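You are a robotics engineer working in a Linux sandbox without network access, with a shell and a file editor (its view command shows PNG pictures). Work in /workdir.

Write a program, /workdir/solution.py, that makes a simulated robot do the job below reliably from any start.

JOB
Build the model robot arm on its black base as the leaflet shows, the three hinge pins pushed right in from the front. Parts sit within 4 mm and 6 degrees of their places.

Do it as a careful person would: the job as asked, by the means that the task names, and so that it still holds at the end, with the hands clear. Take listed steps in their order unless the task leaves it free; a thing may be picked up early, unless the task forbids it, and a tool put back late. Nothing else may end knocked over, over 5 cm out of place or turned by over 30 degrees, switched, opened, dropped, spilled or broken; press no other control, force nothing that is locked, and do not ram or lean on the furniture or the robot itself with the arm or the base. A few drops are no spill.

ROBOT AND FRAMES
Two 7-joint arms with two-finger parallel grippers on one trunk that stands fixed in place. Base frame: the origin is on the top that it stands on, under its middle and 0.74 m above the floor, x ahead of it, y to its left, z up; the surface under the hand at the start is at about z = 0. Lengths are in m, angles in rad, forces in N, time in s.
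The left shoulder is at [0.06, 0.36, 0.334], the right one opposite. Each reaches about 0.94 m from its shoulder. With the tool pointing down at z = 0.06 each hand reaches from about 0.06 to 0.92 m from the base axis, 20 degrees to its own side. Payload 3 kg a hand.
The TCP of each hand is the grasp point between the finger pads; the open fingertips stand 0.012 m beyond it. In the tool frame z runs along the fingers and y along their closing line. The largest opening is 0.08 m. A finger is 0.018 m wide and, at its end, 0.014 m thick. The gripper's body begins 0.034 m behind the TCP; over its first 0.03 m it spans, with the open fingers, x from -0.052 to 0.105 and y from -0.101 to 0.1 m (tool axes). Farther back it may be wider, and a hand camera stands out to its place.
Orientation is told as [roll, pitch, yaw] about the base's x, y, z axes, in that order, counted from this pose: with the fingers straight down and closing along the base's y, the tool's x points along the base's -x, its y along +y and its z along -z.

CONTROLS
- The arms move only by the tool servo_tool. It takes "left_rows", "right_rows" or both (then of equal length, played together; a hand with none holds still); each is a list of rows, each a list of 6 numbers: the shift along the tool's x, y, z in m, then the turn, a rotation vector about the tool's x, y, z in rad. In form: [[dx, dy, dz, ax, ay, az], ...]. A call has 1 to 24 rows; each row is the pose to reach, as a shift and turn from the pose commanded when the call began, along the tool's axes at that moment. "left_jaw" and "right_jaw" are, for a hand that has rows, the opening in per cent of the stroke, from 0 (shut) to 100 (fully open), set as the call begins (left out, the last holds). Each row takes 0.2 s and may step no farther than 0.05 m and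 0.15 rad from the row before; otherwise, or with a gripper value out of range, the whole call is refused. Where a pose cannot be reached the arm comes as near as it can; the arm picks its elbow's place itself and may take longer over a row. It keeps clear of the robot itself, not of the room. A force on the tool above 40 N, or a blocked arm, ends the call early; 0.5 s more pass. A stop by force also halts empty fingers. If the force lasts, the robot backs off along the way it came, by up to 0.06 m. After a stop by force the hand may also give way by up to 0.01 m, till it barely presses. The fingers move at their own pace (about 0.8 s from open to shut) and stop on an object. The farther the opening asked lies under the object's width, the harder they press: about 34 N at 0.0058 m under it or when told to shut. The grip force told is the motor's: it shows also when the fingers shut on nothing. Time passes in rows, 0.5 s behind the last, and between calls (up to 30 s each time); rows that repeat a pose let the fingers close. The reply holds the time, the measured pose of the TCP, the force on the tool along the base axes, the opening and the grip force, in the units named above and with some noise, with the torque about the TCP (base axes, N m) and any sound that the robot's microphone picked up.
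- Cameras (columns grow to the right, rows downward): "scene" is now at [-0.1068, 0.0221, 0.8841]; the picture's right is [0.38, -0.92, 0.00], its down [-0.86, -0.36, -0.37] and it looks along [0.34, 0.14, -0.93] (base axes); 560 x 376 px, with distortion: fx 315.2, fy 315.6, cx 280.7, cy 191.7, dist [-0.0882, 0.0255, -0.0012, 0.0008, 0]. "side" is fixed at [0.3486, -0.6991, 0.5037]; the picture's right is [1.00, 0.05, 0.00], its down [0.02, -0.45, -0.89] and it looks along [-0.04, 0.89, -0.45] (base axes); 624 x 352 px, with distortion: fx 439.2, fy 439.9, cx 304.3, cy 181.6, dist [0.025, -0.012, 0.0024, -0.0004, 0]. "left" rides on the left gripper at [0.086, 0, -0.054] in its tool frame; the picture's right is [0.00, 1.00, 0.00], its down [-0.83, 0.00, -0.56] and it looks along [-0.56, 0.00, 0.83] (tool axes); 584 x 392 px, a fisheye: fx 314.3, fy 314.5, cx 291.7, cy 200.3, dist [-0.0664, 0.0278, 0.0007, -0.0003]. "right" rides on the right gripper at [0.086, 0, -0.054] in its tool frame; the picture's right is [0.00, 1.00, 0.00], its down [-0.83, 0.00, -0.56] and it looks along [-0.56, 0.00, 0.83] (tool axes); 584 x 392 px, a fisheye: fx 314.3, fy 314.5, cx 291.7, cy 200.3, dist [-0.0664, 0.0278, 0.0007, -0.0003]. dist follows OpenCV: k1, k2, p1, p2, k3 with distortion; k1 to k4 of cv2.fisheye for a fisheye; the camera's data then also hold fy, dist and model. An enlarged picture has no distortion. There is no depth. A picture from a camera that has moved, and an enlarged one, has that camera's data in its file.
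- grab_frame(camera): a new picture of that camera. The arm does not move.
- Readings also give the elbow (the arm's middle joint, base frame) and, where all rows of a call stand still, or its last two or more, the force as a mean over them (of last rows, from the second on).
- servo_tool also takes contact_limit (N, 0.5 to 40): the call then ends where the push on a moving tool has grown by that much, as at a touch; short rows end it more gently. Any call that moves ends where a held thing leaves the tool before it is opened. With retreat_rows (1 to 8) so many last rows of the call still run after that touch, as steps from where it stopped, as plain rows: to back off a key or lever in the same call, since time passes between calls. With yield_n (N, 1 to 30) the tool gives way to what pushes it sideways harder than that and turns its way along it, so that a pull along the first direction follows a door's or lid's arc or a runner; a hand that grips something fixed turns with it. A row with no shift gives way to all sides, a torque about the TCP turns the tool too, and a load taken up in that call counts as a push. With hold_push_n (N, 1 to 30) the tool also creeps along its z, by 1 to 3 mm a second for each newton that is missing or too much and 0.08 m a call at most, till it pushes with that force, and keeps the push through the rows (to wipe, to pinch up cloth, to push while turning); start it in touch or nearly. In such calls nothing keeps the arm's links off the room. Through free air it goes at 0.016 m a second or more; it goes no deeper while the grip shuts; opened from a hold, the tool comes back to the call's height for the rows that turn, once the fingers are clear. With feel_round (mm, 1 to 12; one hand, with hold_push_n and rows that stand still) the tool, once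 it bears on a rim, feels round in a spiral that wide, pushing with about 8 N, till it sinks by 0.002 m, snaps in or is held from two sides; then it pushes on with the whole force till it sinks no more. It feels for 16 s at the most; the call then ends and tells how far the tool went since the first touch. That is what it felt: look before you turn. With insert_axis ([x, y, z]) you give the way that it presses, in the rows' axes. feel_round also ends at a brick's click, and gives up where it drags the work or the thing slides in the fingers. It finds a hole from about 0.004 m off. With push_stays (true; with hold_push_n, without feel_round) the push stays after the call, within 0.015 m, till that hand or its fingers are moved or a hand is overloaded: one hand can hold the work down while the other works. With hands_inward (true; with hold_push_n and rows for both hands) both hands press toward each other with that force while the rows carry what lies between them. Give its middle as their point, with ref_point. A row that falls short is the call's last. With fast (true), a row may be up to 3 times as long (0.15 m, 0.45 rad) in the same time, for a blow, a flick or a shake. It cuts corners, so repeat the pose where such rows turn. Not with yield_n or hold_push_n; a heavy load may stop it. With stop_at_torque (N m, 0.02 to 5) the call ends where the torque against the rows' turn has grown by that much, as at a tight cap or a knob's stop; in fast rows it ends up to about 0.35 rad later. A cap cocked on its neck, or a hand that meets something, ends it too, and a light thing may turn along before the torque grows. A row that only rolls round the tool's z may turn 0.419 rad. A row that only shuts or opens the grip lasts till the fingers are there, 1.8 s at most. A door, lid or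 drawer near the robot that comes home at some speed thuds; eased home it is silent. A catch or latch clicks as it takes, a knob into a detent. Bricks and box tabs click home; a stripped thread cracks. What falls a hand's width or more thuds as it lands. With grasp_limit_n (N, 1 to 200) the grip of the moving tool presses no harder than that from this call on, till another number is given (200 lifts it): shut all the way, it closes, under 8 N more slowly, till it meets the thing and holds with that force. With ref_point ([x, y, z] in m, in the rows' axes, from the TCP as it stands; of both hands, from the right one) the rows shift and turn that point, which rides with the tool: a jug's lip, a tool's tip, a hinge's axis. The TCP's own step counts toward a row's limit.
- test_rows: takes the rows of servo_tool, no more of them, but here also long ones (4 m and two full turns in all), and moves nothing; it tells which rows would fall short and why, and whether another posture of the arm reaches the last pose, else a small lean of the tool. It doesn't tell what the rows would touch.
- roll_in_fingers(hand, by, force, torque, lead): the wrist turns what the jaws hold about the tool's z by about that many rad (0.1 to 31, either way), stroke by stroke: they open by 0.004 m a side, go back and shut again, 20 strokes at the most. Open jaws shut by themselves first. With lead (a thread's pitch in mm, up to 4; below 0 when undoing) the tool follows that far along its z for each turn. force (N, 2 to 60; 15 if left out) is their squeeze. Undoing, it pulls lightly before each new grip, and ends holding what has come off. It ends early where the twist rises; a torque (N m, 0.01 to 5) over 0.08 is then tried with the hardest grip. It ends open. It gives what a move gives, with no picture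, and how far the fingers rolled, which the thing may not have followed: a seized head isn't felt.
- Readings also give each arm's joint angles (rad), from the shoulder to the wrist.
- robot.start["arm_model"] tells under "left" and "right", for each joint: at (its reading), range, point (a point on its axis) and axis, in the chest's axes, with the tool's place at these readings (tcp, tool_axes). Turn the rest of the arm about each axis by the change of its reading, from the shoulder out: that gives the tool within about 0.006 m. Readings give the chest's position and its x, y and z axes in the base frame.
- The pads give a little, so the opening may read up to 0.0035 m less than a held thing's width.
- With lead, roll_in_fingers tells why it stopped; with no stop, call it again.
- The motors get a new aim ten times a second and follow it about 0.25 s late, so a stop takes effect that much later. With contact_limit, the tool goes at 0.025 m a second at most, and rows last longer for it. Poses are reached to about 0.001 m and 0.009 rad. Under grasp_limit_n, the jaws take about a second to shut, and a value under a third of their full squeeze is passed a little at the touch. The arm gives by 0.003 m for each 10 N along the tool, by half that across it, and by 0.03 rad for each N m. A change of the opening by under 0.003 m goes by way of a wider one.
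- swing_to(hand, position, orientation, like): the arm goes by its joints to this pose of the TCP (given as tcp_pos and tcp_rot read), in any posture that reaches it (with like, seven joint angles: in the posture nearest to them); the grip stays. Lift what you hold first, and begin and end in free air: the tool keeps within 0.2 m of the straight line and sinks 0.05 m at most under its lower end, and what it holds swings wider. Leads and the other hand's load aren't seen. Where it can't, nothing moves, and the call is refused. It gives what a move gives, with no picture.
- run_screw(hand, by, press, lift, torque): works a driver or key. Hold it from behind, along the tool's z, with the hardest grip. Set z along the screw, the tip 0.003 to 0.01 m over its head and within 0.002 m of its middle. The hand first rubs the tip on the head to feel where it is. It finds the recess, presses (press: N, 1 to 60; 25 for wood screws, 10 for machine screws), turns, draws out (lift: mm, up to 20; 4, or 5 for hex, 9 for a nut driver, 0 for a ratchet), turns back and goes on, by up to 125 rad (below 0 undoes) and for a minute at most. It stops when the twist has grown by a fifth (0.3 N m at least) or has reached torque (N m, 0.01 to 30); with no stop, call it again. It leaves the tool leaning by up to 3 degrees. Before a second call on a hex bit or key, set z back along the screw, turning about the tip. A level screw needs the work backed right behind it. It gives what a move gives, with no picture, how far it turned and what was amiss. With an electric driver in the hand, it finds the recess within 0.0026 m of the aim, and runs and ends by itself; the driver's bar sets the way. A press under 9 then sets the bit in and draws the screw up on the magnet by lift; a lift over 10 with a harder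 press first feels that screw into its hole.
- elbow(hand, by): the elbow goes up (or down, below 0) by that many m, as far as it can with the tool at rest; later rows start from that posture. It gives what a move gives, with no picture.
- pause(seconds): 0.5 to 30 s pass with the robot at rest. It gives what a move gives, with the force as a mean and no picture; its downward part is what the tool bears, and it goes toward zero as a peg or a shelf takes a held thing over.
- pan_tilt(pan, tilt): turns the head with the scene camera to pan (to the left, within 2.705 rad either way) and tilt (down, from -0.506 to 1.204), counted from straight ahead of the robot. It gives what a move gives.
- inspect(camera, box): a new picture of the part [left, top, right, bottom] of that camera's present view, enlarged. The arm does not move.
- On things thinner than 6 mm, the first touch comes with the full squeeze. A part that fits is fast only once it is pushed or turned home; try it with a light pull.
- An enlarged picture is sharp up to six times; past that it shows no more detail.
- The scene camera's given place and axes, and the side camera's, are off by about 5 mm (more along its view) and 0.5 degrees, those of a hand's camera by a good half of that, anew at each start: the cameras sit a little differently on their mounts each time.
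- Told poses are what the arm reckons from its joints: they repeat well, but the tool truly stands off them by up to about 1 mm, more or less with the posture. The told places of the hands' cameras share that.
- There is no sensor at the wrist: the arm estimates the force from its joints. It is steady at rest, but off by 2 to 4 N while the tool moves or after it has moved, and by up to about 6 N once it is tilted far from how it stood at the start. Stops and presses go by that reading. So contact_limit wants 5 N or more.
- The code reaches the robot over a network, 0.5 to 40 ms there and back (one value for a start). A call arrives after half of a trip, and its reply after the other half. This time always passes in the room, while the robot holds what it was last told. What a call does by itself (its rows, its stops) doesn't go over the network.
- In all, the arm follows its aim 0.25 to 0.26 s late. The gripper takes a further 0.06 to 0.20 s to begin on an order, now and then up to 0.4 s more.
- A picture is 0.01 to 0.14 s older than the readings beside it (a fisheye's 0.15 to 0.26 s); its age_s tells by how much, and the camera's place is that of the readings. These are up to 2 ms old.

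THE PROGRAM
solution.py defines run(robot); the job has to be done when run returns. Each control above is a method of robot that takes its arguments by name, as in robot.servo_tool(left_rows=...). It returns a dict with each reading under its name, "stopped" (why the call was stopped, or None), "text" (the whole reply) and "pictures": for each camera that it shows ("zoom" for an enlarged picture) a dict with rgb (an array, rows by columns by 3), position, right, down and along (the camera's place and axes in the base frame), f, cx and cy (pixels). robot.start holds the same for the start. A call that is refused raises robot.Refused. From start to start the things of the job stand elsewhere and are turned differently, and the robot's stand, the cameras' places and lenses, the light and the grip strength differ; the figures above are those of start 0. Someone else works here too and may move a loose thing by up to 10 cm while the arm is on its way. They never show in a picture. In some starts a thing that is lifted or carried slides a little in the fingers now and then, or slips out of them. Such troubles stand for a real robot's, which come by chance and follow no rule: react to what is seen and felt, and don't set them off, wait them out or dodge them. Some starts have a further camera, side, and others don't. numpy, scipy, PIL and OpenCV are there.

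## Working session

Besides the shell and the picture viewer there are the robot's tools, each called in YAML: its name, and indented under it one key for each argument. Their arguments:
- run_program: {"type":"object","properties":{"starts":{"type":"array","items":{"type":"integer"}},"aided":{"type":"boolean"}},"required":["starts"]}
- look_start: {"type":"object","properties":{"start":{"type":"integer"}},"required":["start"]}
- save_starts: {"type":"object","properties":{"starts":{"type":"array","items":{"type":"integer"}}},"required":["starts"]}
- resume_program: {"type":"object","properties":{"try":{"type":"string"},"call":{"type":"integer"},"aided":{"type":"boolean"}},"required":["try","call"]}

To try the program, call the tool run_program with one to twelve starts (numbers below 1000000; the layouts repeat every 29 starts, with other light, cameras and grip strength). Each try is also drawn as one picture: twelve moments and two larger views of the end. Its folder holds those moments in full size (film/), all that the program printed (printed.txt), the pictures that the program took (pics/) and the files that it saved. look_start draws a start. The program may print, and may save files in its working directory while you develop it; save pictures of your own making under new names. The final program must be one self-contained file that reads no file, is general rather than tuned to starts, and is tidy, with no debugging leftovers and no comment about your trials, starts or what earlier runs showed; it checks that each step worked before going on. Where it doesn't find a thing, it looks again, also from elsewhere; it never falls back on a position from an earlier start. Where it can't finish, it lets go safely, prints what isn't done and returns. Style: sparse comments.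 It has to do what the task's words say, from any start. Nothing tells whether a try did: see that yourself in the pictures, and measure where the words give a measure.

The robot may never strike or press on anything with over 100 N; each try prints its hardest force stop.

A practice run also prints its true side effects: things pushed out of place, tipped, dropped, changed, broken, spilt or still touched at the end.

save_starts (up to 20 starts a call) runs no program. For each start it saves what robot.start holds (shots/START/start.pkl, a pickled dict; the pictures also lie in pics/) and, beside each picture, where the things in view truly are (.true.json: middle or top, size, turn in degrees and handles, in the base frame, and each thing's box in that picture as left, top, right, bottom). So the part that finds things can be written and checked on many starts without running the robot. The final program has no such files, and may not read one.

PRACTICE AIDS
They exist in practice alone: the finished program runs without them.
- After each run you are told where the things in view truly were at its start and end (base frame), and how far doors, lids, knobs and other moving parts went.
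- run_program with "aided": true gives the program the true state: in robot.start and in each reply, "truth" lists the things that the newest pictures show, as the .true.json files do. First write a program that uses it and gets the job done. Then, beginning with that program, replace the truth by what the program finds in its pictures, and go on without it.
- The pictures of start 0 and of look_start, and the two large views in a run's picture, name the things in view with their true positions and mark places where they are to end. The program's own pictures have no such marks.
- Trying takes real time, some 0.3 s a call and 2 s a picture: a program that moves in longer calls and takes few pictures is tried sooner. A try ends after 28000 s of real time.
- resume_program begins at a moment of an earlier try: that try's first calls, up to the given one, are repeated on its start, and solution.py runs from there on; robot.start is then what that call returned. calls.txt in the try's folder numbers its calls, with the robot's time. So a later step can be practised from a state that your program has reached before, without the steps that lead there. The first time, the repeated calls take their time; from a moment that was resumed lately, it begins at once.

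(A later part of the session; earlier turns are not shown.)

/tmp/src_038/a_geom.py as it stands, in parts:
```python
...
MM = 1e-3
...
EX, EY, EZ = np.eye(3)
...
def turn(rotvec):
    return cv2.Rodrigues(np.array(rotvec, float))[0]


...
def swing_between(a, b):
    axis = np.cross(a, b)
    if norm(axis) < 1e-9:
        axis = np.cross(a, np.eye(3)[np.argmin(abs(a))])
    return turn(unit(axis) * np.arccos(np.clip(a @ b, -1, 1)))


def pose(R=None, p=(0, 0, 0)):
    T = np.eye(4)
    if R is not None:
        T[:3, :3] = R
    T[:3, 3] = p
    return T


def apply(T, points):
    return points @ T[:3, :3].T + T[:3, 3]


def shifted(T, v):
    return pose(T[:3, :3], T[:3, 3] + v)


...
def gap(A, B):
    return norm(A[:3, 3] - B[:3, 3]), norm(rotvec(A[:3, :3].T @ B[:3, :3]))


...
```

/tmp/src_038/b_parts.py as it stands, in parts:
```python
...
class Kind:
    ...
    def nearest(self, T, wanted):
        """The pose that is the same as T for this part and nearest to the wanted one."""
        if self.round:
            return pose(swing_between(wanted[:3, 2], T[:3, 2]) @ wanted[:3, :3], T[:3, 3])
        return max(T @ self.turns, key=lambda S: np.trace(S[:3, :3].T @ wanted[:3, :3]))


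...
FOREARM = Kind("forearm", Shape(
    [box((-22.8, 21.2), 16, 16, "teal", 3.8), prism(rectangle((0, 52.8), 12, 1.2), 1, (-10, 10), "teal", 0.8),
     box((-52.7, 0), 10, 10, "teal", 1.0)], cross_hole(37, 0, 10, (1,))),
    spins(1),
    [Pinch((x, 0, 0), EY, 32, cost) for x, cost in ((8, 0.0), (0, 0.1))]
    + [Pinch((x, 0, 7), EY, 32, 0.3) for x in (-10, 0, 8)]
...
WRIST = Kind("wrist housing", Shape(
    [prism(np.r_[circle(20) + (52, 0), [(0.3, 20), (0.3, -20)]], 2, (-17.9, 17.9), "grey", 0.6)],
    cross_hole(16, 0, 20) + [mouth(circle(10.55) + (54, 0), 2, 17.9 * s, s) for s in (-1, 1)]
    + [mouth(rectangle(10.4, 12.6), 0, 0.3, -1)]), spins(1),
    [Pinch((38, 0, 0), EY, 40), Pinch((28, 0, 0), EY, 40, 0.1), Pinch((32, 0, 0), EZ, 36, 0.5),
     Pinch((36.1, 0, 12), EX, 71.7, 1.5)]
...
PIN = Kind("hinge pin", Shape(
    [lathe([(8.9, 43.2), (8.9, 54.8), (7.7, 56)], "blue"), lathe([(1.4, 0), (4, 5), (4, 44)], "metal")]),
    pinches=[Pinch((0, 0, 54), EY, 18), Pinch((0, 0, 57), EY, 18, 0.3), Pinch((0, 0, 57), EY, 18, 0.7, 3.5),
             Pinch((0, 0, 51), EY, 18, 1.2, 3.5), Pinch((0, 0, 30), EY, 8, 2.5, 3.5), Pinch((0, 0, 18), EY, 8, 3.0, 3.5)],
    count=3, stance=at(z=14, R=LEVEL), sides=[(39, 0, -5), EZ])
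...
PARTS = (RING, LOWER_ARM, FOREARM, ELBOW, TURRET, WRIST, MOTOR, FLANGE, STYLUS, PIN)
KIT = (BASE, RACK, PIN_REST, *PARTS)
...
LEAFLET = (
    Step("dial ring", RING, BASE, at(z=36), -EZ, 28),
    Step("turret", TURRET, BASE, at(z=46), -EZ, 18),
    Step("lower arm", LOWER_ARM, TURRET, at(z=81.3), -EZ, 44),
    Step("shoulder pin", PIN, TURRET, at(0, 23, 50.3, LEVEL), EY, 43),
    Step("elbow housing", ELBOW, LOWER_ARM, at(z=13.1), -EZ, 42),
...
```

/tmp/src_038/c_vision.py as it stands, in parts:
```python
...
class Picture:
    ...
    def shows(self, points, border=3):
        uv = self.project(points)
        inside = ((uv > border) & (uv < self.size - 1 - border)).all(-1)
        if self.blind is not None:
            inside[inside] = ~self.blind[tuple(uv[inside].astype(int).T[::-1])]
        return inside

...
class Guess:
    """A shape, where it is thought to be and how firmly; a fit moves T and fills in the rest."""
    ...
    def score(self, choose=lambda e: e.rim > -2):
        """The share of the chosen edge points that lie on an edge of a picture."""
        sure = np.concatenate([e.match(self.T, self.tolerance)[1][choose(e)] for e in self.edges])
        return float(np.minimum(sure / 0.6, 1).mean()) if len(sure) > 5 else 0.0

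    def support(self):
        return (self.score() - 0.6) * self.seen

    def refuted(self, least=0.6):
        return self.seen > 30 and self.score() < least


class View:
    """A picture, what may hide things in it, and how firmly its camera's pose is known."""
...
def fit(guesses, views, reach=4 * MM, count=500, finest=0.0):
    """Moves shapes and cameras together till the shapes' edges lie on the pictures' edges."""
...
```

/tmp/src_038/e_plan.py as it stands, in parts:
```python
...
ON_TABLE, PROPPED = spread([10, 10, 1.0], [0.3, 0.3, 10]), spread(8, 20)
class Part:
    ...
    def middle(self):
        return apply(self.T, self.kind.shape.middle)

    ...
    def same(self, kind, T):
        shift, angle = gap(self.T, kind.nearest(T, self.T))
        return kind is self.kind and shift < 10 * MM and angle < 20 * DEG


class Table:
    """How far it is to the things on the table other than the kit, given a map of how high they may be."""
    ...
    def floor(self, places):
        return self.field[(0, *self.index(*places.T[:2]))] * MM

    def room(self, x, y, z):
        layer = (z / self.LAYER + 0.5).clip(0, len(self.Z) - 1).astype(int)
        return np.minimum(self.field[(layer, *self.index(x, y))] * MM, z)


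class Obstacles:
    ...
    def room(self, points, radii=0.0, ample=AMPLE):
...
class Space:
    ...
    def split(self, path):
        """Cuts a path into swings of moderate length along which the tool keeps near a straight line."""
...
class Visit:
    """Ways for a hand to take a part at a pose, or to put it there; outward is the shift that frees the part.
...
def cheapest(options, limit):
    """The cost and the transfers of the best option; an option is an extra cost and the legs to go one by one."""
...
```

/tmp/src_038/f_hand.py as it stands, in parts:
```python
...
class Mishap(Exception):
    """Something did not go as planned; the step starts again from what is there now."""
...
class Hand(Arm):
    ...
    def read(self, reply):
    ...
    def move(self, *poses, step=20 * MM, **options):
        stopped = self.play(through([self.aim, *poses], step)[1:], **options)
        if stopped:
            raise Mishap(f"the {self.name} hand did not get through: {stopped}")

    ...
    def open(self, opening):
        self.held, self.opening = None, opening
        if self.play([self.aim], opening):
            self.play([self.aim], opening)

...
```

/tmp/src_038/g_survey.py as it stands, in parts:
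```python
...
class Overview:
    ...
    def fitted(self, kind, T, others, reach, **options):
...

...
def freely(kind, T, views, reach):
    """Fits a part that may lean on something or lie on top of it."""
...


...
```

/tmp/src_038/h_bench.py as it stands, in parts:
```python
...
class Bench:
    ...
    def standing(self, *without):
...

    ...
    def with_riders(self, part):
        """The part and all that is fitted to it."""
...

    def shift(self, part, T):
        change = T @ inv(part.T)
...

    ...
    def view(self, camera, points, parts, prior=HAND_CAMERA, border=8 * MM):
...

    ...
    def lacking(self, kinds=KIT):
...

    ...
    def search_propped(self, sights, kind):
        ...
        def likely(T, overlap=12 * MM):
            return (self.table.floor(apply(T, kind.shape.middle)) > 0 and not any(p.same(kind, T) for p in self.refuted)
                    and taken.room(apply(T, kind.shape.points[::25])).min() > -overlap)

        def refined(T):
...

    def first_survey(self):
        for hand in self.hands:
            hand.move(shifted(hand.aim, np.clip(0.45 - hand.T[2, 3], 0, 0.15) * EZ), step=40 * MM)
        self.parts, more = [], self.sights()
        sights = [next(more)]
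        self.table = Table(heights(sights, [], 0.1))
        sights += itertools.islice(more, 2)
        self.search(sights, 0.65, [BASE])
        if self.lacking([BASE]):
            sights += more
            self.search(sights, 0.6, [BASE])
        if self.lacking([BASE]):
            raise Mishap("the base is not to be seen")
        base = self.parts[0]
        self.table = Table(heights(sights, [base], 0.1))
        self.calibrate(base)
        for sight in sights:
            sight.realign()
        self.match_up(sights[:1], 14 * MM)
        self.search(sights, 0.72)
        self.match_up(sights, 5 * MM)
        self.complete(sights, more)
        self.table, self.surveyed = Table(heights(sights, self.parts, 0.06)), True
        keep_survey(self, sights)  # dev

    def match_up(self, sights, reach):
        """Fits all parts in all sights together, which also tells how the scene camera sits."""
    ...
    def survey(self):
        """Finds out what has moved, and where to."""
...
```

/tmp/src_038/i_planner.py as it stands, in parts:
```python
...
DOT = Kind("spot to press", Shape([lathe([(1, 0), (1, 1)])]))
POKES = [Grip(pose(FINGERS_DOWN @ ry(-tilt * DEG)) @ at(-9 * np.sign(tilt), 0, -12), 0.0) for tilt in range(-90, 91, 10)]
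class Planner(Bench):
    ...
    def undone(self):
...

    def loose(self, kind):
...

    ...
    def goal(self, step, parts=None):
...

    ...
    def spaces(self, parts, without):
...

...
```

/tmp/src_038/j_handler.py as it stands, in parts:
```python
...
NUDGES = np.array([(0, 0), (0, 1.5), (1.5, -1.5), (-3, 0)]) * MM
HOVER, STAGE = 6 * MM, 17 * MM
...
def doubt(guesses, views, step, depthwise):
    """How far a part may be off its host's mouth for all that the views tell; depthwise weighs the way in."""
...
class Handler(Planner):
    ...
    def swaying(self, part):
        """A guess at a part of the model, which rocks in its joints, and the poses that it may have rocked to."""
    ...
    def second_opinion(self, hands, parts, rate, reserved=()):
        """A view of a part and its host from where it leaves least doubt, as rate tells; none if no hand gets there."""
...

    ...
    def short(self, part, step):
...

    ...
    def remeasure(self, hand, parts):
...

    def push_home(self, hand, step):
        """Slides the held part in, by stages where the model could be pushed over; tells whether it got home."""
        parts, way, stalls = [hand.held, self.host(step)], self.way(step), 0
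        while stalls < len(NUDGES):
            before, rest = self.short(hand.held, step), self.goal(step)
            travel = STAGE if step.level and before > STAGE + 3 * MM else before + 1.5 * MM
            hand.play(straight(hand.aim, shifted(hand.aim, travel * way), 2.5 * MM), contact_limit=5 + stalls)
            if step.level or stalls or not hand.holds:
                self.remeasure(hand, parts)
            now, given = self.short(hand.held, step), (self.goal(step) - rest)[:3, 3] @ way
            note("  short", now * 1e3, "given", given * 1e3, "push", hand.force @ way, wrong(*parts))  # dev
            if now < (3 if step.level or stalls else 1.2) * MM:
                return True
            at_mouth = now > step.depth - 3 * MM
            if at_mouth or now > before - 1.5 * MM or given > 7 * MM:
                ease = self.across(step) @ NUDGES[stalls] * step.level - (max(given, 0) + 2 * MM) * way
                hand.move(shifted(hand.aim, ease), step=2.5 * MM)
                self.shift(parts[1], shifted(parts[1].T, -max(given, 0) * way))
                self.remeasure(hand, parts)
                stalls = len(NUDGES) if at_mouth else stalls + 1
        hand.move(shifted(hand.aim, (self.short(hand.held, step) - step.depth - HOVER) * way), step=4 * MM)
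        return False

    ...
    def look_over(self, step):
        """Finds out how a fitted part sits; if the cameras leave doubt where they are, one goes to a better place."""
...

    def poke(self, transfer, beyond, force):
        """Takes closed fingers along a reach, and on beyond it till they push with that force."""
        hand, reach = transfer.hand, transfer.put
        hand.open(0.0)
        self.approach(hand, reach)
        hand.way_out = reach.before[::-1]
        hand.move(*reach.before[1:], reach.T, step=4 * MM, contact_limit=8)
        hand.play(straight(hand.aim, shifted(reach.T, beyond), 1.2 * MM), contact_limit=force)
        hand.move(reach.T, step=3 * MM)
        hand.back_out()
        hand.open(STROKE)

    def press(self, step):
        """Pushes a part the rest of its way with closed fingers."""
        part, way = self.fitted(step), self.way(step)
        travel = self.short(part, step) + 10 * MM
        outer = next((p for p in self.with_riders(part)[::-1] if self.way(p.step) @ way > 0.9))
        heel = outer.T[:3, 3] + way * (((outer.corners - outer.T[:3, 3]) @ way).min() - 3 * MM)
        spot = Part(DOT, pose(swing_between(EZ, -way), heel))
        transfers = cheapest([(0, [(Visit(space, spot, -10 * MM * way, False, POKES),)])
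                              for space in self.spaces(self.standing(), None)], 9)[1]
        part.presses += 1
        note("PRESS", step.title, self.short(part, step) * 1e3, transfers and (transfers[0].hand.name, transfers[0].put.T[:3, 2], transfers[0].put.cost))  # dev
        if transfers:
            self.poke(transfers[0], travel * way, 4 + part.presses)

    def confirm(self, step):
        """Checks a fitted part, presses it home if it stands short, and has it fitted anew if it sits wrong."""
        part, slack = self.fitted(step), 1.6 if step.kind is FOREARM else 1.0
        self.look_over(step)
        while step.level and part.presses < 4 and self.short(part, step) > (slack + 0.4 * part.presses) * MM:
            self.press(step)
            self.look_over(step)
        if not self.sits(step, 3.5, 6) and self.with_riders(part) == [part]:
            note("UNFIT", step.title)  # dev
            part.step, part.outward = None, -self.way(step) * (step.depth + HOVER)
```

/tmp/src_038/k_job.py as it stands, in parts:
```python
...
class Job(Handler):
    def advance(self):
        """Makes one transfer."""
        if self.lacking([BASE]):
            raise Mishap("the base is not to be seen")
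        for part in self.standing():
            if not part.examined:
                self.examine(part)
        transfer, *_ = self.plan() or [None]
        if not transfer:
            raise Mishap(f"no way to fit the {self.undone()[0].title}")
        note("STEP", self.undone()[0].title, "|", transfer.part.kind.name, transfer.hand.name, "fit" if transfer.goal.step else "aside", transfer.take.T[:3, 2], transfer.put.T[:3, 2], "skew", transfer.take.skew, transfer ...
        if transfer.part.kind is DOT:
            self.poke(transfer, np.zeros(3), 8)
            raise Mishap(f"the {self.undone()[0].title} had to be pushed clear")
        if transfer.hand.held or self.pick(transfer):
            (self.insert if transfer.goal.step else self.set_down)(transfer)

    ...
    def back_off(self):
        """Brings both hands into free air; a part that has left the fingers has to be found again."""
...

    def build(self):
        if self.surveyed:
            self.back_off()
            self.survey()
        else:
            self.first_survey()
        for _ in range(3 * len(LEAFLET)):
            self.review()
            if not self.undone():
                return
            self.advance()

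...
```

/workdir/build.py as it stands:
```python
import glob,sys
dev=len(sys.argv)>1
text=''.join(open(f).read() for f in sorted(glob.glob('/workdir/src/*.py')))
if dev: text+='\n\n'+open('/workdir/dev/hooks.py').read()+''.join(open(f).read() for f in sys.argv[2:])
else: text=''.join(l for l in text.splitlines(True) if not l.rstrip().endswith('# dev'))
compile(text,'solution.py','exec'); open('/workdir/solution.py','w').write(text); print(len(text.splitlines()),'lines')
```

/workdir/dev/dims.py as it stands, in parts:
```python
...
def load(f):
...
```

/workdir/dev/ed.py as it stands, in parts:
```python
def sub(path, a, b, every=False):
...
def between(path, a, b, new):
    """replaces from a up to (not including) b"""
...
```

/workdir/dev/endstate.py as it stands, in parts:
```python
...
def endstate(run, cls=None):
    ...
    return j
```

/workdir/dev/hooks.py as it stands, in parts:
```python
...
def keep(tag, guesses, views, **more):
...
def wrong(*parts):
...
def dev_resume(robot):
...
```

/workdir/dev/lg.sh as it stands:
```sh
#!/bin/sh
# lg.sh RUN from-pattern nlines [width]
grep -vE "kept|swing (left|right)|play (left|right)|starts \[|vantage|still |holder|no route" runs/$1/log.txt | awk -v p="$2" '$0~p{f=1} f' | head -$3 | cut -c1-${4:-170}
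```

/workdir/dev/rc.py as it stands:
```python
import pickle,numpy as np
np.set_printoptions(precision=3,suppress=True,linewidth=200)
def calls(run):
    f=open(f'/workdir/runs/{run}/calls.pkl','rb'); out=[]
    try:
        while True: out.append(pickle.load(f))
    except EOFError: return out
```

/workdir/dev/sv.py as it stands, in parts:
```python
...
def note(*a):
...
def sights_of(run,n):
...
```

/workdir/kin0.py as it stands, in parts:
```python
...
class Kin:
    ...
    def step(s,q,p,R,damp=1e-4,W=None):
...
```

```bash
cd /workdir && export OMP_NUM_THREADS=1 OPENBLAS_NUM_THREADS=1; python - <<'EOF'
exec(open('dev/ed.py').read())
J='src/j_handler.py'
sub(J,'''                self.remeasure(hand, parts)
                stalls = len(NUDGES) if at_mouth else stalls + 1
        hand.move(shifted(hand.aim, (self.short(hand.held, step) - step.depth - HOVER) * way), step=4 * MM)
        return False
''','''                self.remeasure(hand, parts)
                if step.level and now < 9 * MM:  # the rest is better pressed than tried anew
                    return True
                stalls = len(NUDGES) if at_mouth else stalls + 1
        hand.move(shifted(hand.aim, (self.short(hand.held, step) - step.depth - HOVER) * way), step=4 * MM)
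        if step.kind is PIN and not at_mouth:
            raise Mishap(f"the holes for the {step.title} are not in line")
        return False
''')
between(J,'''        """Pushes a part the rest of its way with closed fingers."""''','''    def confirm(self, step):''','''        """Pushes a part the rest of its way with closed fingers; tells whether a free hand could get at it."""
        part, way = self.fitted(step), self.way(step)
        travel = self.short(part, step) + 10 * MM
        outer = next((p for p in self.with_riders(part)[::-1] if self.way(p.step) @ way > 0.9))
        heel = outer.T[:3, 3] + way * (((outer.corners - outer.T[:3, 3]) @ way).min() - 3 * MM)
        spot = Part(DOT, pose(swing_between(EZ, -way), heel))
        transfers = cheapest([(cost, [(Visit(space, spot, -run_up * way, False, POKES),)])
                              for space in self.spaces(self.standing(), None) if not space.arm.held
                              for cost, run_up in ((0, 10 * MM), (2, 3 * MM))], 11)[1]
        note("PRESS", step.title, self.short(part, step) * 1e3, transfers and (transfers[0].hand.name, transfers[0].put.T[:3, 2], transfers[0].put.cost))  # dev
        if transfers:
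            part.presses += 1
            self.poke(transfers[0], travel * way, 4 + part.presses)
        return bool(transfers)

''')
EOF
grep -n "def between" -A8 dev/ed.py; grep -n "def press" -A22 src/j_handler.py | cut -c1-150 | tail -12; grep -n "def sights_of" -A8 dev/sv.py | cut -c1-220
```

```text
3:def between(path, a, b, new):
4-    """replaces from a up to (not including) b"""
5-    path='/workdir/'+path; s=open(path).read(); i=s.index(a); j=s.index(b,i+1) if b else len(s); open(path,'w').write(s[:i]+new+s[j:])
351-        if transfers:
352-            part.presses += 1
353-            self.poke(transfers[0], travel * way, 4 + part.presses)
354-        return bool(transfers)
355-
356-    def confirm(self, step):
357-        """Checks a fitted part, presses it home if it stands short, and has it fitted anew if it sits wrong."""
358-        part, slack = self.fitted(step), 1.6 if step.kind is FOREARM else 1.0
359-        self.look_over(step)
360-        while step.level and part.presses < 4 and self.short(part, step) > (slack + 0.4 * part.presses) * MM:
361-            self.press(step)
362-            self.look_over(step)
29:def sights_of(run,n):
30-    d=pickle.load(open(f'/workdir/runs/{run}/survey{n}.pkl','rb')); out=[]
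31-    for p in d['pics']:
32-        rgb=cv2.imdecode(p['rgb'],1); P=Picture(rgb.astype(np.float32),p['T'],p['f'],p['centre']); P.blind=np.unpackbits(p['blind'])[:rgb.shape[0]*rgb.shape[1]].reshape(rgb.shape[:2])>0
33-        out.append(Overview(FakeCam(p['name'],P.T),P,[],[]))
34-    return out,[Part(NAMES[k],T) for k,T in d['parts']]
```

```bash
cd /workdir && export OMP_NUM_THREADS=1 OPENBLAS_NUM_THREADS=1; python - <<'EOF'
exec(open('dev/ed.py').read())
J='src/j_handler.py'; H='src/h_bench.py'; K='src/k_job.py'
sub(J,'''        while step.level and part.presses < 4 and self.short(part, step) > (slack + 0.4 * part.presses) * MM:
            self.press(step)
            self.look_over(step)
''','''        while (step.level and part.presses < 4 and self.short(part, step) > (slack + 0.4 * part.presses) * MM
               and self.press(step)):
            self.look_over(step)
''')
sub(H,'''            return (self.table.floor(apply(T, kind.shape.middle)) > 0 and not any(p.same(kind, T) for p in self.refuted)
                    and taken.room(apply(T, kind.shape.points[::25])).min() > -overlap)
''','''            middle = apply(T, kind.shape.middle)
            return (self.table.floor(middle) > 0 and not any(p.same(kind, T) for p in self.refuted)
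                    and taken.room(apply(T, kind.shape.points[::25])).min() > -overlap and taken.room(middle) > 0)
''')
sub(H,'''    def first_survey(self):''','''    def search_seat(self, sights, part):
        """Adds a part, given as it would sit when fitted, if it has fallen onto its seat or into it."""
        kind, out = part.kind, part.outward
        views = [sight.view(kind, shifted(part.T, out / 2), self.parts, norm(out) / 2 + 20 * MM)
                 for sight in sights if sight.picture.shows(part.middle[None]).all()]
        found = [freely(kind, shifted(part.T, share * out), views, 8 * MM) for share in (0, 0.35, 0.7) if views]
        best = max(found, key=Guess.support, default=None)
        note("  seat", kind.name, len(views), [(round(g.score(), 2), g.seen, (apply(g.T, kind.shape.middle) * 1e3).round(), g.T[:3, 2].round(2)) for g in found])  # dev
        if best and best.score() > 0.62 and not any(p.same(kind, best.T) for p in self.refuted):
            part.T = best.T
            self.parts.append(part)

    def first_survey(self):''')
EOF
cat > /tmp/t3.py <<'EOF'
exec(open('/workdir/dev/endstate.py').read())
def note(*a):
    if a[0]=='  seat': print(*a)
def test(run,n,k=None):
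    j=endstate(run); sights,parts=sights_of(run,n)
    j.parts=[p for p in parts if p.kind not in PARTS]
    left=[p for p in parts if p.kind in PARTS]
    for st in LEAFLET:
        m=[p for p in left if p.kind is st.kind and gap(p.kind.nearest(p.T,j.goal(st)),j.goal(st))[0]<.012]
        if not m: break
        m[0].step=st; j.parts.append(m[0]); left.remove(m[0])
    j.parts+=left
    part=Part(st.kind,j.goal(st),prior=PROPPED); part.outward=-j.way(st)*(st.depth+HOVER)
    t=time.time(); print(run,n,st.title,len(sights),end=' '); j.search_seat(sights,part)
for a in sys.argv[1:]:
    run,n=a.split(':'); test(run,int(n))
EOF
ls runs/03[5-8]_*/survey[2-9].pkl -s | awk '$1>1000{print $2}' | sed 's/runs.//;s/.survey/:/;s/.pkl//' | tr '\n' ' '; timeout 250 python /tmp/t3.py 038_start57:4 038_start57:5 038_start57:3 038_start59:5
```

```text
035_start11:2 035_start15:2 035_start15:3 035_start15:4 035_start15:5 035_start15:6 035_start15:7 035_start15:8 035_start15:9 035_start18:2 035_start20:2 035_start20:3 035_start20:4 035_start20:5 035_start20:6 035_start20:7 035_start20:8 035_start20:9 035_start7:4 037_start30:4 037_start34:2 037_start34:5 037_start34:6 037_start34:7 037_start34:8 037_start34:9 037_start97:2 038_start40:5 038_start40:6 038_start49:6 038_start57:2 038_start57:3 038_start57:4 038_start57:5 038_start57:6 038_start57:7 038_start57:8 038_start57:9 038_start59:5 038_start57 4 tool flange 8   seat tool flange 2 [(0.73, 106, array([330., -23., 193.]), array([-0.43, -0.08,  0.9 ])), (0.39, 345, array([322., -32., 234.]), array([-0.56, -0.32,  0.76])), (0.33, 287, array([314., -33., 244.]), array([-0.41,  0.21,  0.89]))]
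038_start57 5 tool flange 8   seat tool flange 2 [(0.52, 126, array([332., -21., 191.]), array([-0.49, -0.21,  0.85])), (0.4, 373, array([325., -31., 232.]), array([-0.66, -0.28,  0.7 ])), (0.34, 448, array([322., -33., 229.]), array([ 0.65, -0.01,  0.76]))]
038_start57 3 tool flange 8   seat tool flange 2 [(0.64, 145, array([326., -19., 201.]), array([-0.28, -0.44,  0.85])), (0.54, 300, array([323., -23., 218.]), array([-0.4 , -0.17,  0.9 ])), (0.42, 356, array([313., -29., 240.]), array([ 0.2 , -0.44,  0.88]))]
038_start59 5 base motor 8   seat axis motor 5 [(0.25, 359, array([367.,  -2.,  52.]), array([-0.1 ,  0.06,  0.99])), (0.28, 335, array([369.,   1.,  40.]), array([-0.37,  0.11,  0.92])), (0.29, 354, array([367.,   1.,  46.]), array([-0.18, -0.44,  0.88]))]
```

```bash
cd /workdir && export OMP_NUM_THREADS=1 OPENBLAS_NUM_THREADS=1; python - <<'EOF'
exec(open('dev/ed.py').read())
J='src/j_handler.py'; H='src/h_bench.py'; K='src/k_job.py'
between(H,'    def search_seat(self, sights, part):','    def first_survey(self):','')
sub(J,'''    def poke(self, transfer, beyond, force):''','''    def search_seat(self, step):
        """Looks whether a part that is not surely on the table has fallen onto its own seat, or into it."""
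        kind, host, outward = step.kind, self.host(step), -self.way(step) * (step.depth + HOVER)
        part, views = Part(kind, shifted(self.goal(step), outward / 2), prior=PROPPED), []
        guesses = [Guess(kind.shape, part.T, PROPPED), self.swaying(host)[0]]
        for _ in range(3):
            views += self.second_opinion(self.hands, [part, host], lambda more: doubt(guesses, views + more, step, 1))
        if not views:
            return
        self.shift(host, fit(guesses[1:], views, 5 * MM).T)
        views = [View(view.picture, view.hiders + [(host.kind.shape, host.T)]) for view in views]
        found = [freely(kind, shifted(self.goal(step), share * outward), views, 8 * MM) for share in (0, 0.3, 0.6, 0.9)]
        best = max(found, key=Guess.support)
        note("  seat", kind.name, len(views), [(round(g.score(), 2), g.seen, (apply(g.T, kind.shape.middle) * 1e3).round(), g.T[:3, 2].round(2)) for g in found], wrong(Part(kind, best.T)))  # dev
        keep("seat", [best, guesses[1]], views)  # dev
        if best.support() > 20 and not any(p.same(kind, best.T) for p in self.refuted):
            part.T, part.outward, part.due = best.T, outward, step
            self.parts = [p for p in self.parts if p not in self.unsure(kind)] + [part]

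    def unsure(self, kind):
        return [part for part in self.loose(kind) if part.prior is PROPPED]

    def poke(self, transfer, beyond, force):''')
sub(K,'''        if not transfer:
            raise Mishap(f"no way to fit the {self.undone()[0].title}")
''','''        if not transfer:
            for part in self.unsure(self.undone()[0].kind):
                self.refuted.append(part)
                self.parts.remove(part)
            raise Mishap(f"no way to fit the {self.undone()[0].title}")
''')
sub(K,'''    def build(self):
        if self.surveyed:
            self.back_off()
            self.survey()
        else:
''','''    def take_stock(self):
        """After a setback, finds out where the loose parts are and whether the model's arm has worked loose."""
        self.back_off()
        self.survey()
        for step in LEAFLET:
            if step.kind in (FOREARM, WRIST) and self.fitted(step):
                self.confirm(step)
        for step in self.undone()[:1]:
            if self.lacking([step.kind]) or self.unsure(step.kind):
                self.search_seat(step)

    def build(self):
        if self.surveyed:
            self.take_stock()
        else:
''')
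EOF
grep -n "heard\|left the tool" runs/038_start57/calls.txt | tail -3 | cut -c1-150; python - <<'EOF'
exec(open('/workdir/dev/rc.py').read())
C=calls('038_start57')
for i,(n,a,r) in enumerate(C):
    if isinstance(r,dict) and 1031<r.get('time',0)<1042: print(i,n,r['time'],r.get('stopped'))
EOF
awk '$0~/103[2-9]\./' runs/038_start57/calls.txt | head -8 | cut -c1-120; grep -E "calibrated" runs/038_start57/log.txt; ls dev/*.py | tr '\n' ' '
```

```text
872 swing_to 1032.2 None
873 swing_to 1033.6 stopped (right hand): the held thing left the tool; the commanded pose is now the measured one
874 pause 1034.6 None
875 servo_tool 1036.1 None
876 pause 1037.1 None
877 servo_tool 1038.2 None
878 swing_to 1039.8 None
879 swing_to 1041.5 None
870 1032.2 s swing_to
871 1033.6 s swing_to
872 1034.6 s pause
873 1036.1 s servo_tool
874 1037.1 s pause
875 1038.2 s servo_tool
876 1039.8 s swing_to
  5/1.8 calibrated [ 4.61  1.98 -0.09  0.24  0.76 -0.47] [[ 3.25  0.36  0.61 -2.66 -0.59  2.9 ] [ 0.57  3.24 -2.54 -1.15  1.67  6.9 ]] sd [0.16 0.15 0.36 0.66 0.67 2.5  0.41 0.39 0.56 1.35 1.76 2.18 0.41 0.39 0.59 1.45 1.73 2.47]
dev/acc.py dev/base.py dev/bundle.py dev/calls.py dev/crop.py dev/dims.py dev/drops.py dev/ed.py dev/endstate.py dev/exp_drop.py dev/exp_drop2.py dev/exp_near.py dev/exp_near_map.py dev/exp_slide.py dev/feas.py dev/hooks.py dev/lint.py dev/look.py dev/mock.py dev/old_job.py dev/ov.py dev/rc.py dev/refine.py dev/replay.py dev/routes.py dev/sim.py dev/small.py dev/sv.py dev/t_scan.py dev/t_stat.py dev/t_stat2.py dev/takes.py dev/why.py dev/why2.py dev/x_self.py dev/x_survey.py dev/x_swing.py 
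```

```bash
cd /workdir && export OMP_NUM_THREADS=1 OPENBLAS_NUM_THREADS=1; head -30 dev/exp_near.py | cut -c1-200; sed -n 1,54p src/f_hand.py | grep -n "start\|fix" 
```

```text
def run(robot):
    robot = Recorder(robot)
    j = Job(robot)
    h, ps = pickle.load(open('/workdir/dev/map11.pkl', 'rb')) if False else pickle.loads(__import__('zlib').decompress(__import__('base64').b64decode(_MAP)))
    names = {k.name: k for k in KIT}
    j.parts = [Part(names[n], T) for n, T in ps]; j.table = Table(h)
    for hand in j.hands:
        hand.move(shifted(hand.aim, np.clip(0.45 - hand.T[2, 3], 0, 0.15) * EZ), step=40 * MM)
    for hand in j.hands: j.travel(hand, PARKED)
    m = min(j.loose(MOTOR), key=lambda p: norm(p.middle[:2] - [.18, -.326]))
    for z, sh, shy in ((37, 3, 8), (37, 3, 4), (37, 3, 0), (40, 2, 8), (40, 2, 4), (40, 2, 0), (34, 0, 0), (27, 0, 0), (36, 2, 0)):
        MOTOR.pinches = [Pinch((0, 0, z), EY, 28, 0, sh)]; grips_of.cache_clear()
        j.shy = shy * MM
        c, tr = cheapest([(0, [w[1]]) for w in j.beginnings(m, j.standing())], 14)
        if not tr: print(z, sh, shy, 'none'); continue
        t = tr[0]; hand, reach = t.hand, t.take
        hand.open(reach.opening); hand.reach = reach
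        try:
            j.make_room(hand, j.swept(hand)); j.travel(hand, reach.trail[0])
        except Mishap as e:
            print(z, sh, shy, e); continue
        poses = [*reach.before, reach.T, *reach.after]
        text = robot.test_rows(**hand.rows(poses))["text"]
        sp = Space(hand, Obstacles(None, []), j.other(hand).column, 0)
        room = sp.room(reach.trail, hand_balls(reach.opening, hand.side), True).min(0)
        print(z, sh, shy, hand.name, round(c, 1), reach.T[:3, 2].round(2), 'balls', np.argsort(room)[:3] - len(hand.radii), (np.sort(room)[:3] * 1e3).round(1), text[:260].replace("\n", " | "))
9:    """Something did not go as planned; the step starts again from what is there now."""
18:    """told is the pose that the robot reports; told @ fix is where the camera really sits."""
21:        self.robot, self.name, self.lens = robot, name, robot.start["pictures"][name]
23:        self.told, self.fix = camera_pose(self.lens), np.eye(4)
27:        return (self.told @ self.fix)[:3, 3]
33:        lens, v = self.lens, apply(inv(self.told @ self.fix), points)
53:        return Picture(data["rgb"], self.told @ self.fix, data["f"], (data["cx"], data["cy"]))
```

```bash
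cd /workdir && export OMP_NUM_THREADS=1 OPENBLAS_NUM_THREADS=1; cat > dev/mkresume.py <<'EOF'
"""mkresume.py RUN SURVEY -> dev/exp_resume.py : takes up a run's knowledge as of a survey"""
exec(open('/workdir/dev/endstate.py').read())
import zlib,base64,re
run,n=sys.argv[1],int(sys.argv[2])
j=endstate(run); parts=[Part(NAMES[k],T) for k,T in pickle.load(open(f'/workdir/runs/{run}/survey{n}.pkl','rb'))['parts']]
j.parts=[p for p in parts if p.kind not in PARTS]; left=[p for p in parts if p.kind in PARTS]
for st in LEAFLET:
    m=[p for p in left if p.kind is st.kind and gap(p.kind.nearest(p.T,j.goal(st)),j.goal(st))[0]<.012]
    if not m: break
    m[0].step=st; j.parts.append(m[0]); left.remove(m[0])
j.parts+=left
line=[l for l in open(f'/workdir/runs/{run}/log.txt') if 'calibrated' in l][-1]
fix=np.array(re.findall(r'-?\d+\.\d*',line.split('calibrated')[1].split('sd')[0]),float)[6:].reshape(2,6)*1e-3
data=(pickle.load(open(f'/workdir/runs/{run}/map.pkl','rb'))[0],[(p.kind.name,p.step and p.step.title,p.T) for p in j.parts],fix)
open('/workdir/dev/exp_resume.py','w').write(f'''
_STATE={base64.b64encode(zlib.compress(pickle.dumps(data)))!r}
_init=Job.__init__
def init(job,robot):
    dev_resume(robot)
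    _init(job,robot)
    h,ps,fix=pickle.loads(__import__('zlib').decompress(__import__('base64').b64decode(_STATE)))
    names={{k.name:k for k in KIT}}; steps={{s.title:s for s in LEAFLET}}
    job.parts=[Part(names[n],T,steps.get(t)) for n,t,T in ps]; job.table=Table(h); job.surveyed=True; job.slides=9
    for p in job.parts: p.examined=True
    for hand,f in zip(job.hands,fix): hand.camera.fix=pose(turn(f[3:]),f[:3])
    job.scene.turn(0.2,1.17); first=[job.sight(job.scene,(-0.08,-0.7),(0.88,0.92))]; job.match_up(first,14*MM)
Job.__init__=init
''')
print([(p.kind.name,p.step and p.step.title) for p in j.parts if not p.step])
EOF
python dev/mkresume.py 038_start57 4 && cat > /tmp/neg.py <<'EOF'
_ins=Handler.insert
def insert(self,transfer):
    _ins(self,transfer)
    for step in self.undone()[:1]:
        parts=list(self.parts); note("NEGATIVE"); self.search_seat(step); self.parts=parts
Handler.insert=insert
EOF
python build.py dev dev/exp_resume.py /tmp/neg.py && python dev/lint.py | head -3
```

```text
[('base', None), ('parts rack', None), ('pin rest', None), ('stylus', None)]
2914 lines
unused globals ['run']
foreign attrs {'cache': 1090, 'process_time': 2845, 'time': 2845, 'as_matrix': 1331, 'loads': 2902, 'as_rotvec': 59, 'vertices': 125, 'equations': 126, 'simplices': 159, 'pan_tilt': 1348, 'inspect': 1368, 'as_euler': 1488, 'ru_maxrss': 2894, 'strftime': 2894, 'decompress': 2902, 'neighbors': 133, 'default_rng': 1034, 'from_matrix': 1331, 'servo_tool': 1440, 'pause': 1458, 'swing_to': 1490, 'gmtime': 2894, 'b64decode': 2902, 'uniform': 1036, 'test_rows': 1433, 'getrusage': 2894, 'RUSAGE_SELF': 2894, 'at': 1206, 'grab_frame': 1381, 'from_euler': 1414}
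unused attrs ['mouths']
```

resume_program:
  try: "038_start57"
  call: 875
  aided: true

```text
start 57: the program ran to its end; ended at 2669 s after 1564 calls; force stops 0; side effects: none; picture: runs/039_start57/film.png
truly, at the start (base frame, m): model base middle [0.315, 0.106, 0.032], turned -90.0 degrees; dial ring middle [0.387, 0.405, 0.005], turned -99.0 degrees; turret middle [0.196, 0.247, 0.035], turned 91.0 degrees; lower arm middle [0.338, 0.281, 0.01], turned -85.0 degrees; elbow housing middle [0.129, 0.037, 0.045], turned -87.0 degrees; forearm middle [0.1, -0.076, 0.016], turned 166.0 degrees; wrist housing middle [0.229, -0.177, 0.018], turned -124.0 degrees; hinge pin middle [0.315, -0.125, 0.014], turned -91.0 degrees; hinge pin middle [0.314, -0.176, 0.014], turned -91.0 degrees; hinge pin middle [0.313, -0.225, 0.014], turned -91.0 degrees; axis motor middle [0.404, 0.193, 0.02], turned -126.0 degrees; axis motor middle [0.263, 0.211, 0.02], turned 51.0 degrees; axis motor middle [0.273, -0.034, 0.02], turned 76.0 degrees; tool flange middle [0.437, 0.003, 0.018], turned 145.0 degrees; stylus middle [0.391, -0.323, 0.046], turned -92.0 degrees; leaflet middle [0.622, 0.193, 0.133], turned -102.0 degrees
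truly, at the end (base frame, m): model base middle [0.315, 0.106, 0.032], turned -90.0 degrees; dial ring middle [0.315, 0.1, 0.041], turned 0.0 degrees; turret middle [0.315, 0.1, 0.081], turned 90.0 degrees; lower arm middle [0.315, 0.1, 0.127], turned 90.0 degrees; elbow housing middle [0.315, 0.123, 0.185], turned -90.0 degrees; forearm middle [0.316, 0.052, 0.199], turned -89.0 degrees; wrist housing middle [0.316, -0.005, 0.197], turned -90.0 degrees; hinge pin middle [0.311, 0.015, 0.197], turned -90.0 degrees; hinge pin middle [0.31, 0.1, 0.095], turned -90.0 degrees; hinge pin middle [0.31, 0.1, 0.157], turned -88.0 degrees; axis motor middle [0.315, 0.152, 0.206], turned 102.0 degrees; axis motor middle [0.315, 0.099, 0.24], turned -118.0 degrees; axis motor middle [0.213, -0.034, 0.014], turned 90.0 degrees; tool flange middle [0.424, -0.11, 0.026], turned -77.0 degrees; stylus middle [0.393, -0.325, 0.046], turned -100.0 degrees
Setback: the wrist housing is not where it should be
Setback: the tool flange is not where it should be
Setback: the tool flange is not where it should be
Setback: the tool flange is not where it should be
Setback: the tool flange is not where it should be
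Setback: the tool flange is not where it should be
Setback: the tool flange is not where it should be
Setback: the tool flange had to be pushed clear
Setback: the tool flange is not where it should be
Setback: the tool flange had to be pushed clear
Setback: the tool flange is not where it should be
Setback: the tool flange is not where it should be
Setback: the tool flange is not where it should be
Not done: base motor
Not done: tool flange
Not done: stylus
```

```bash
cd /workdir; dev/lg.sh 039_start57 "." 75 300 | grep -vE " doubt [0-9.]+$| align|plan " | head -44
```

```text
  4/16.7 matched [0.96, 0.83, 0.81, 1.0, 0.86, 0.9, 0.77, 0.92, 0.79, 0.29, 0.85, 0.89, 0.37, 0.42, 0.57, 0.0] [array([ 6.41,  3.91,  1.74, -1.43,  2.06, -0.55])]
 12/17.5   found tool flange right 0 0.750 [ 0.27 -0.04  0.02] 12.228
 13/17.6 survey 1 3 lacking []
 13/17.6   check forearm [(0.86, 46), (0.0, 1)] doubt 6.274 rel [  9.57  -2.56  -1.4   30.8   14.36 -56.27] wrong [ 0.3 -9.4 -2.8]
 16/17.8   check forearm [(0.88, 206), (0.93, 319)] doubt 0.961 rel [ 19.14  -2.28  -3.6    0.71  80.95 -51.26] wrong [-0.2  0.2 -0.6]
 16/17.8 PRESS forearm 19.136 None
 17/17.8   check wrist housing [(0.29, 312), (0.82, 198)] doubt 2.314 rel [ 16.88  10.82   0.13 -17.33  24.22 298.19] wrong [ -84.7  -92.8 -170.4]
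 18/17.9   check wrist housing [(0.38, 251), (0.89, 125)] doubt 2.149 rel [ 16.88  10.82   0.13 -17.33  24.22 298.19] wrong [ -86.3  -93.  -171.9]
 18/17.9 MISHAP the wrist housing is not where it should be
 24/18.2   found wrist housing scene 0 0.940 [ 0.25 -0.13  0.02] -130.680
 24/18.2   found hinge pin scene 0 0.816 [ 0.32 -0.13  0.01] -91.163
 25/18.3 survey 2 1 lacking []
 27/18.4   check forearm [(0.87, 230), (0.96, 230)] doubt 1.731 rel [ 19.13  -2.4   -3.15   5.87  86.75 -46.77] wrong [ 0.2  0.2 -0.8]
 27/18.4 PRESS forearm 19.127 ('left', array([ 0.25,  0.17, -0.95]), np.float64(0.40908621721627314))
 28/18.9   check forearm [(0.87, 233), (0.94, 228)] doubt 1.690 rel [ 19.41  -2.32  -2.91  -3.45  97.46 -38.81] wrong [ 0.1  0.5 -0.9]
 28/18.9 PRESS forearm 19.415 ('left', array([ 0.26,  0.  , -0.97]), np.float64(0.4707945345146567))
 30/19.4   check forearm [(0.93, 221), (0.93, 243)] doubt 1.635 rel [ 19.67  -1.56  -3.23  -1.78  86.89 -54.35] wrong [ 0.  -0.3 -0.5]
 30/19.4 PRESS forearm 19.666 ('left', array([ 0.  ,  0.18, -0.98]), np.float64(0.4097356764583652))
 32/20.0   check forearm [(0.86, 234), (0.94, 229)] doubt 1.708 rel [ 19.85  -1.86  -2.95  -3.14  87.88 -30.94] wrong [-0.2 -0.1 -0.9]
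 32/20.0 PRESS forearm 19.850 ('left', array([-0.  ,  0.18, -0.98]), np.float64(0.44352532237635955))
 33/20.5   check forearm [(0.9, 246), (0.93, 231)] doubt 1.613 rel [ 20.64  -1.76  -3.14  -1.93  84.38 -25.79] wrong [ 1.2  0.7 -0.5]
 33/20.5 UNFIT forearm
 36/20.5 STEP forearm | forearm left fit [ 0.02  0.42 -0.91] [ 0.01  0.35 -0.94] skew 0.000 [0.32 0.05 0.2 ]
 37/20.7   spot 0.979 153 [ 0.03  0.27  0.11 -0.58  0.33 -0.79] wrong [ 0.1 -0.1 -0.5]
 37/20.7   spot 0.965 151 [ 0.04 -0.03 -0.52 -0.95  0.13  0.34] wrong [ 0.1 -0.   0.1]
 38/21.4   short 15.672 given 0.118 push -1.853 wrong [-0.1  0.4 -0.5]
 38/21.6   short -0.012 given 1.295 push -2.269 wrong [-0.4  0.7 -0.2]
 39/21.8   check forearm [(0.92, 339), (0.92, 330)] doubt 0.674 rel [-0.07  0.49 -1.06 -8.58 24.07  1.43] wrong [-0.2 -0.1 -0.4]
 39/21.8 NEGATIVE
 46/22.2   seat wrist housing 3 [(0.52, 833, array([316.,  -5., 204.]), array([-0.35, -0.1 ,  0.93])), (0.48, 918, array([319., -13., 198.]), array([-0.21, -0.04,  0.98])), (0.49, 818, array([320., -26., 203.]), array([-0.41, -0.06,  0.91])), (0.56, 902, array([317., -35., 195.]), array([-0.09,  0.0
 46/22.2 STEP wrist housing | wrist housing left fit [-0.  0. -1.] [ 0.    0.02 -1.  ] skew 0.000 [ 0.32 -0.    0.2 ]
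 46/22.4   spot 0.990 271 [-1.13 -0.58 -0.06 -0.34 -0.73 -3.34] wrong [-0.3  0.3  0.5]
 46/22.5   spot 0.987 273 [-0.18 -0.05  0.12  0.05  1.28  0.51] wrong [-0.1  0.4  0.3]
 51/24.4   short 17.160 given -0.346 push -1.539 wrong [-1.   0.2 -0.1]
 51/24.7   short 0.599 given 1.846 push -3.351 wrong [-1.1  0.7 -0.4]
 52/24.8   check wrist housing [(0.94, 586), (0.98, 123)] doubt 1.114 rel [-0.86  0.17 -0.38 -0.32  8.03  4.23] wrong [ 0.1 -0.8 -0.1]
 56/25.1   check wrist housing [(0.94, 864), (0.92, 226)] doubt 0.674 rel [ 0.77  0.11 -0.31 -1.82 18.68 -6.5 ] wrong [ 0.1  0.8 -0.2]
 56/25.1 NEGATIVE
 62/25.6   seat hinge pin 3 [(0.52, 440, array([311.,  23., 216.]), array([-0.96,  0.03, -0.28])), (0.53, 383, array([292.,  16., 200.]), array([-0.95, -0.01, -0.31])), (0.51, 451, array([279.,  13., 201.]), array([-0.98,  0.11, -0.16])), (0.5, 444, array([266.,  19., 195.]), array([-0.99, -0.11,  0
 63/25.6 STEP wrist pin | hinge pin left fit [ 0.26 -0.01 -0.97] [ 0.27  0.25 -0.93] skew 0.000 [0.31 0.02 0.2 ]
 63/25.9   spot 0.972 179 [-0.98 -0.1   0.62 -0.02  0.55  5.72] wrong [-0.4  1.4 -0.2]
 63/25.9   spot 0.978 174 [ 0.24 -0.07  0.5  -0.06  0.4   0.8 ] wrong [-0.7  1.5 -0.7]
 65/26.6   short 28.370 given 0.042 push -0.209 wrong [0.4 0.3 0.1]
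 66/26.8   short 11.436 given -0.226 push -0.695 wrong [ 0.5 -0.7  1. ]
```

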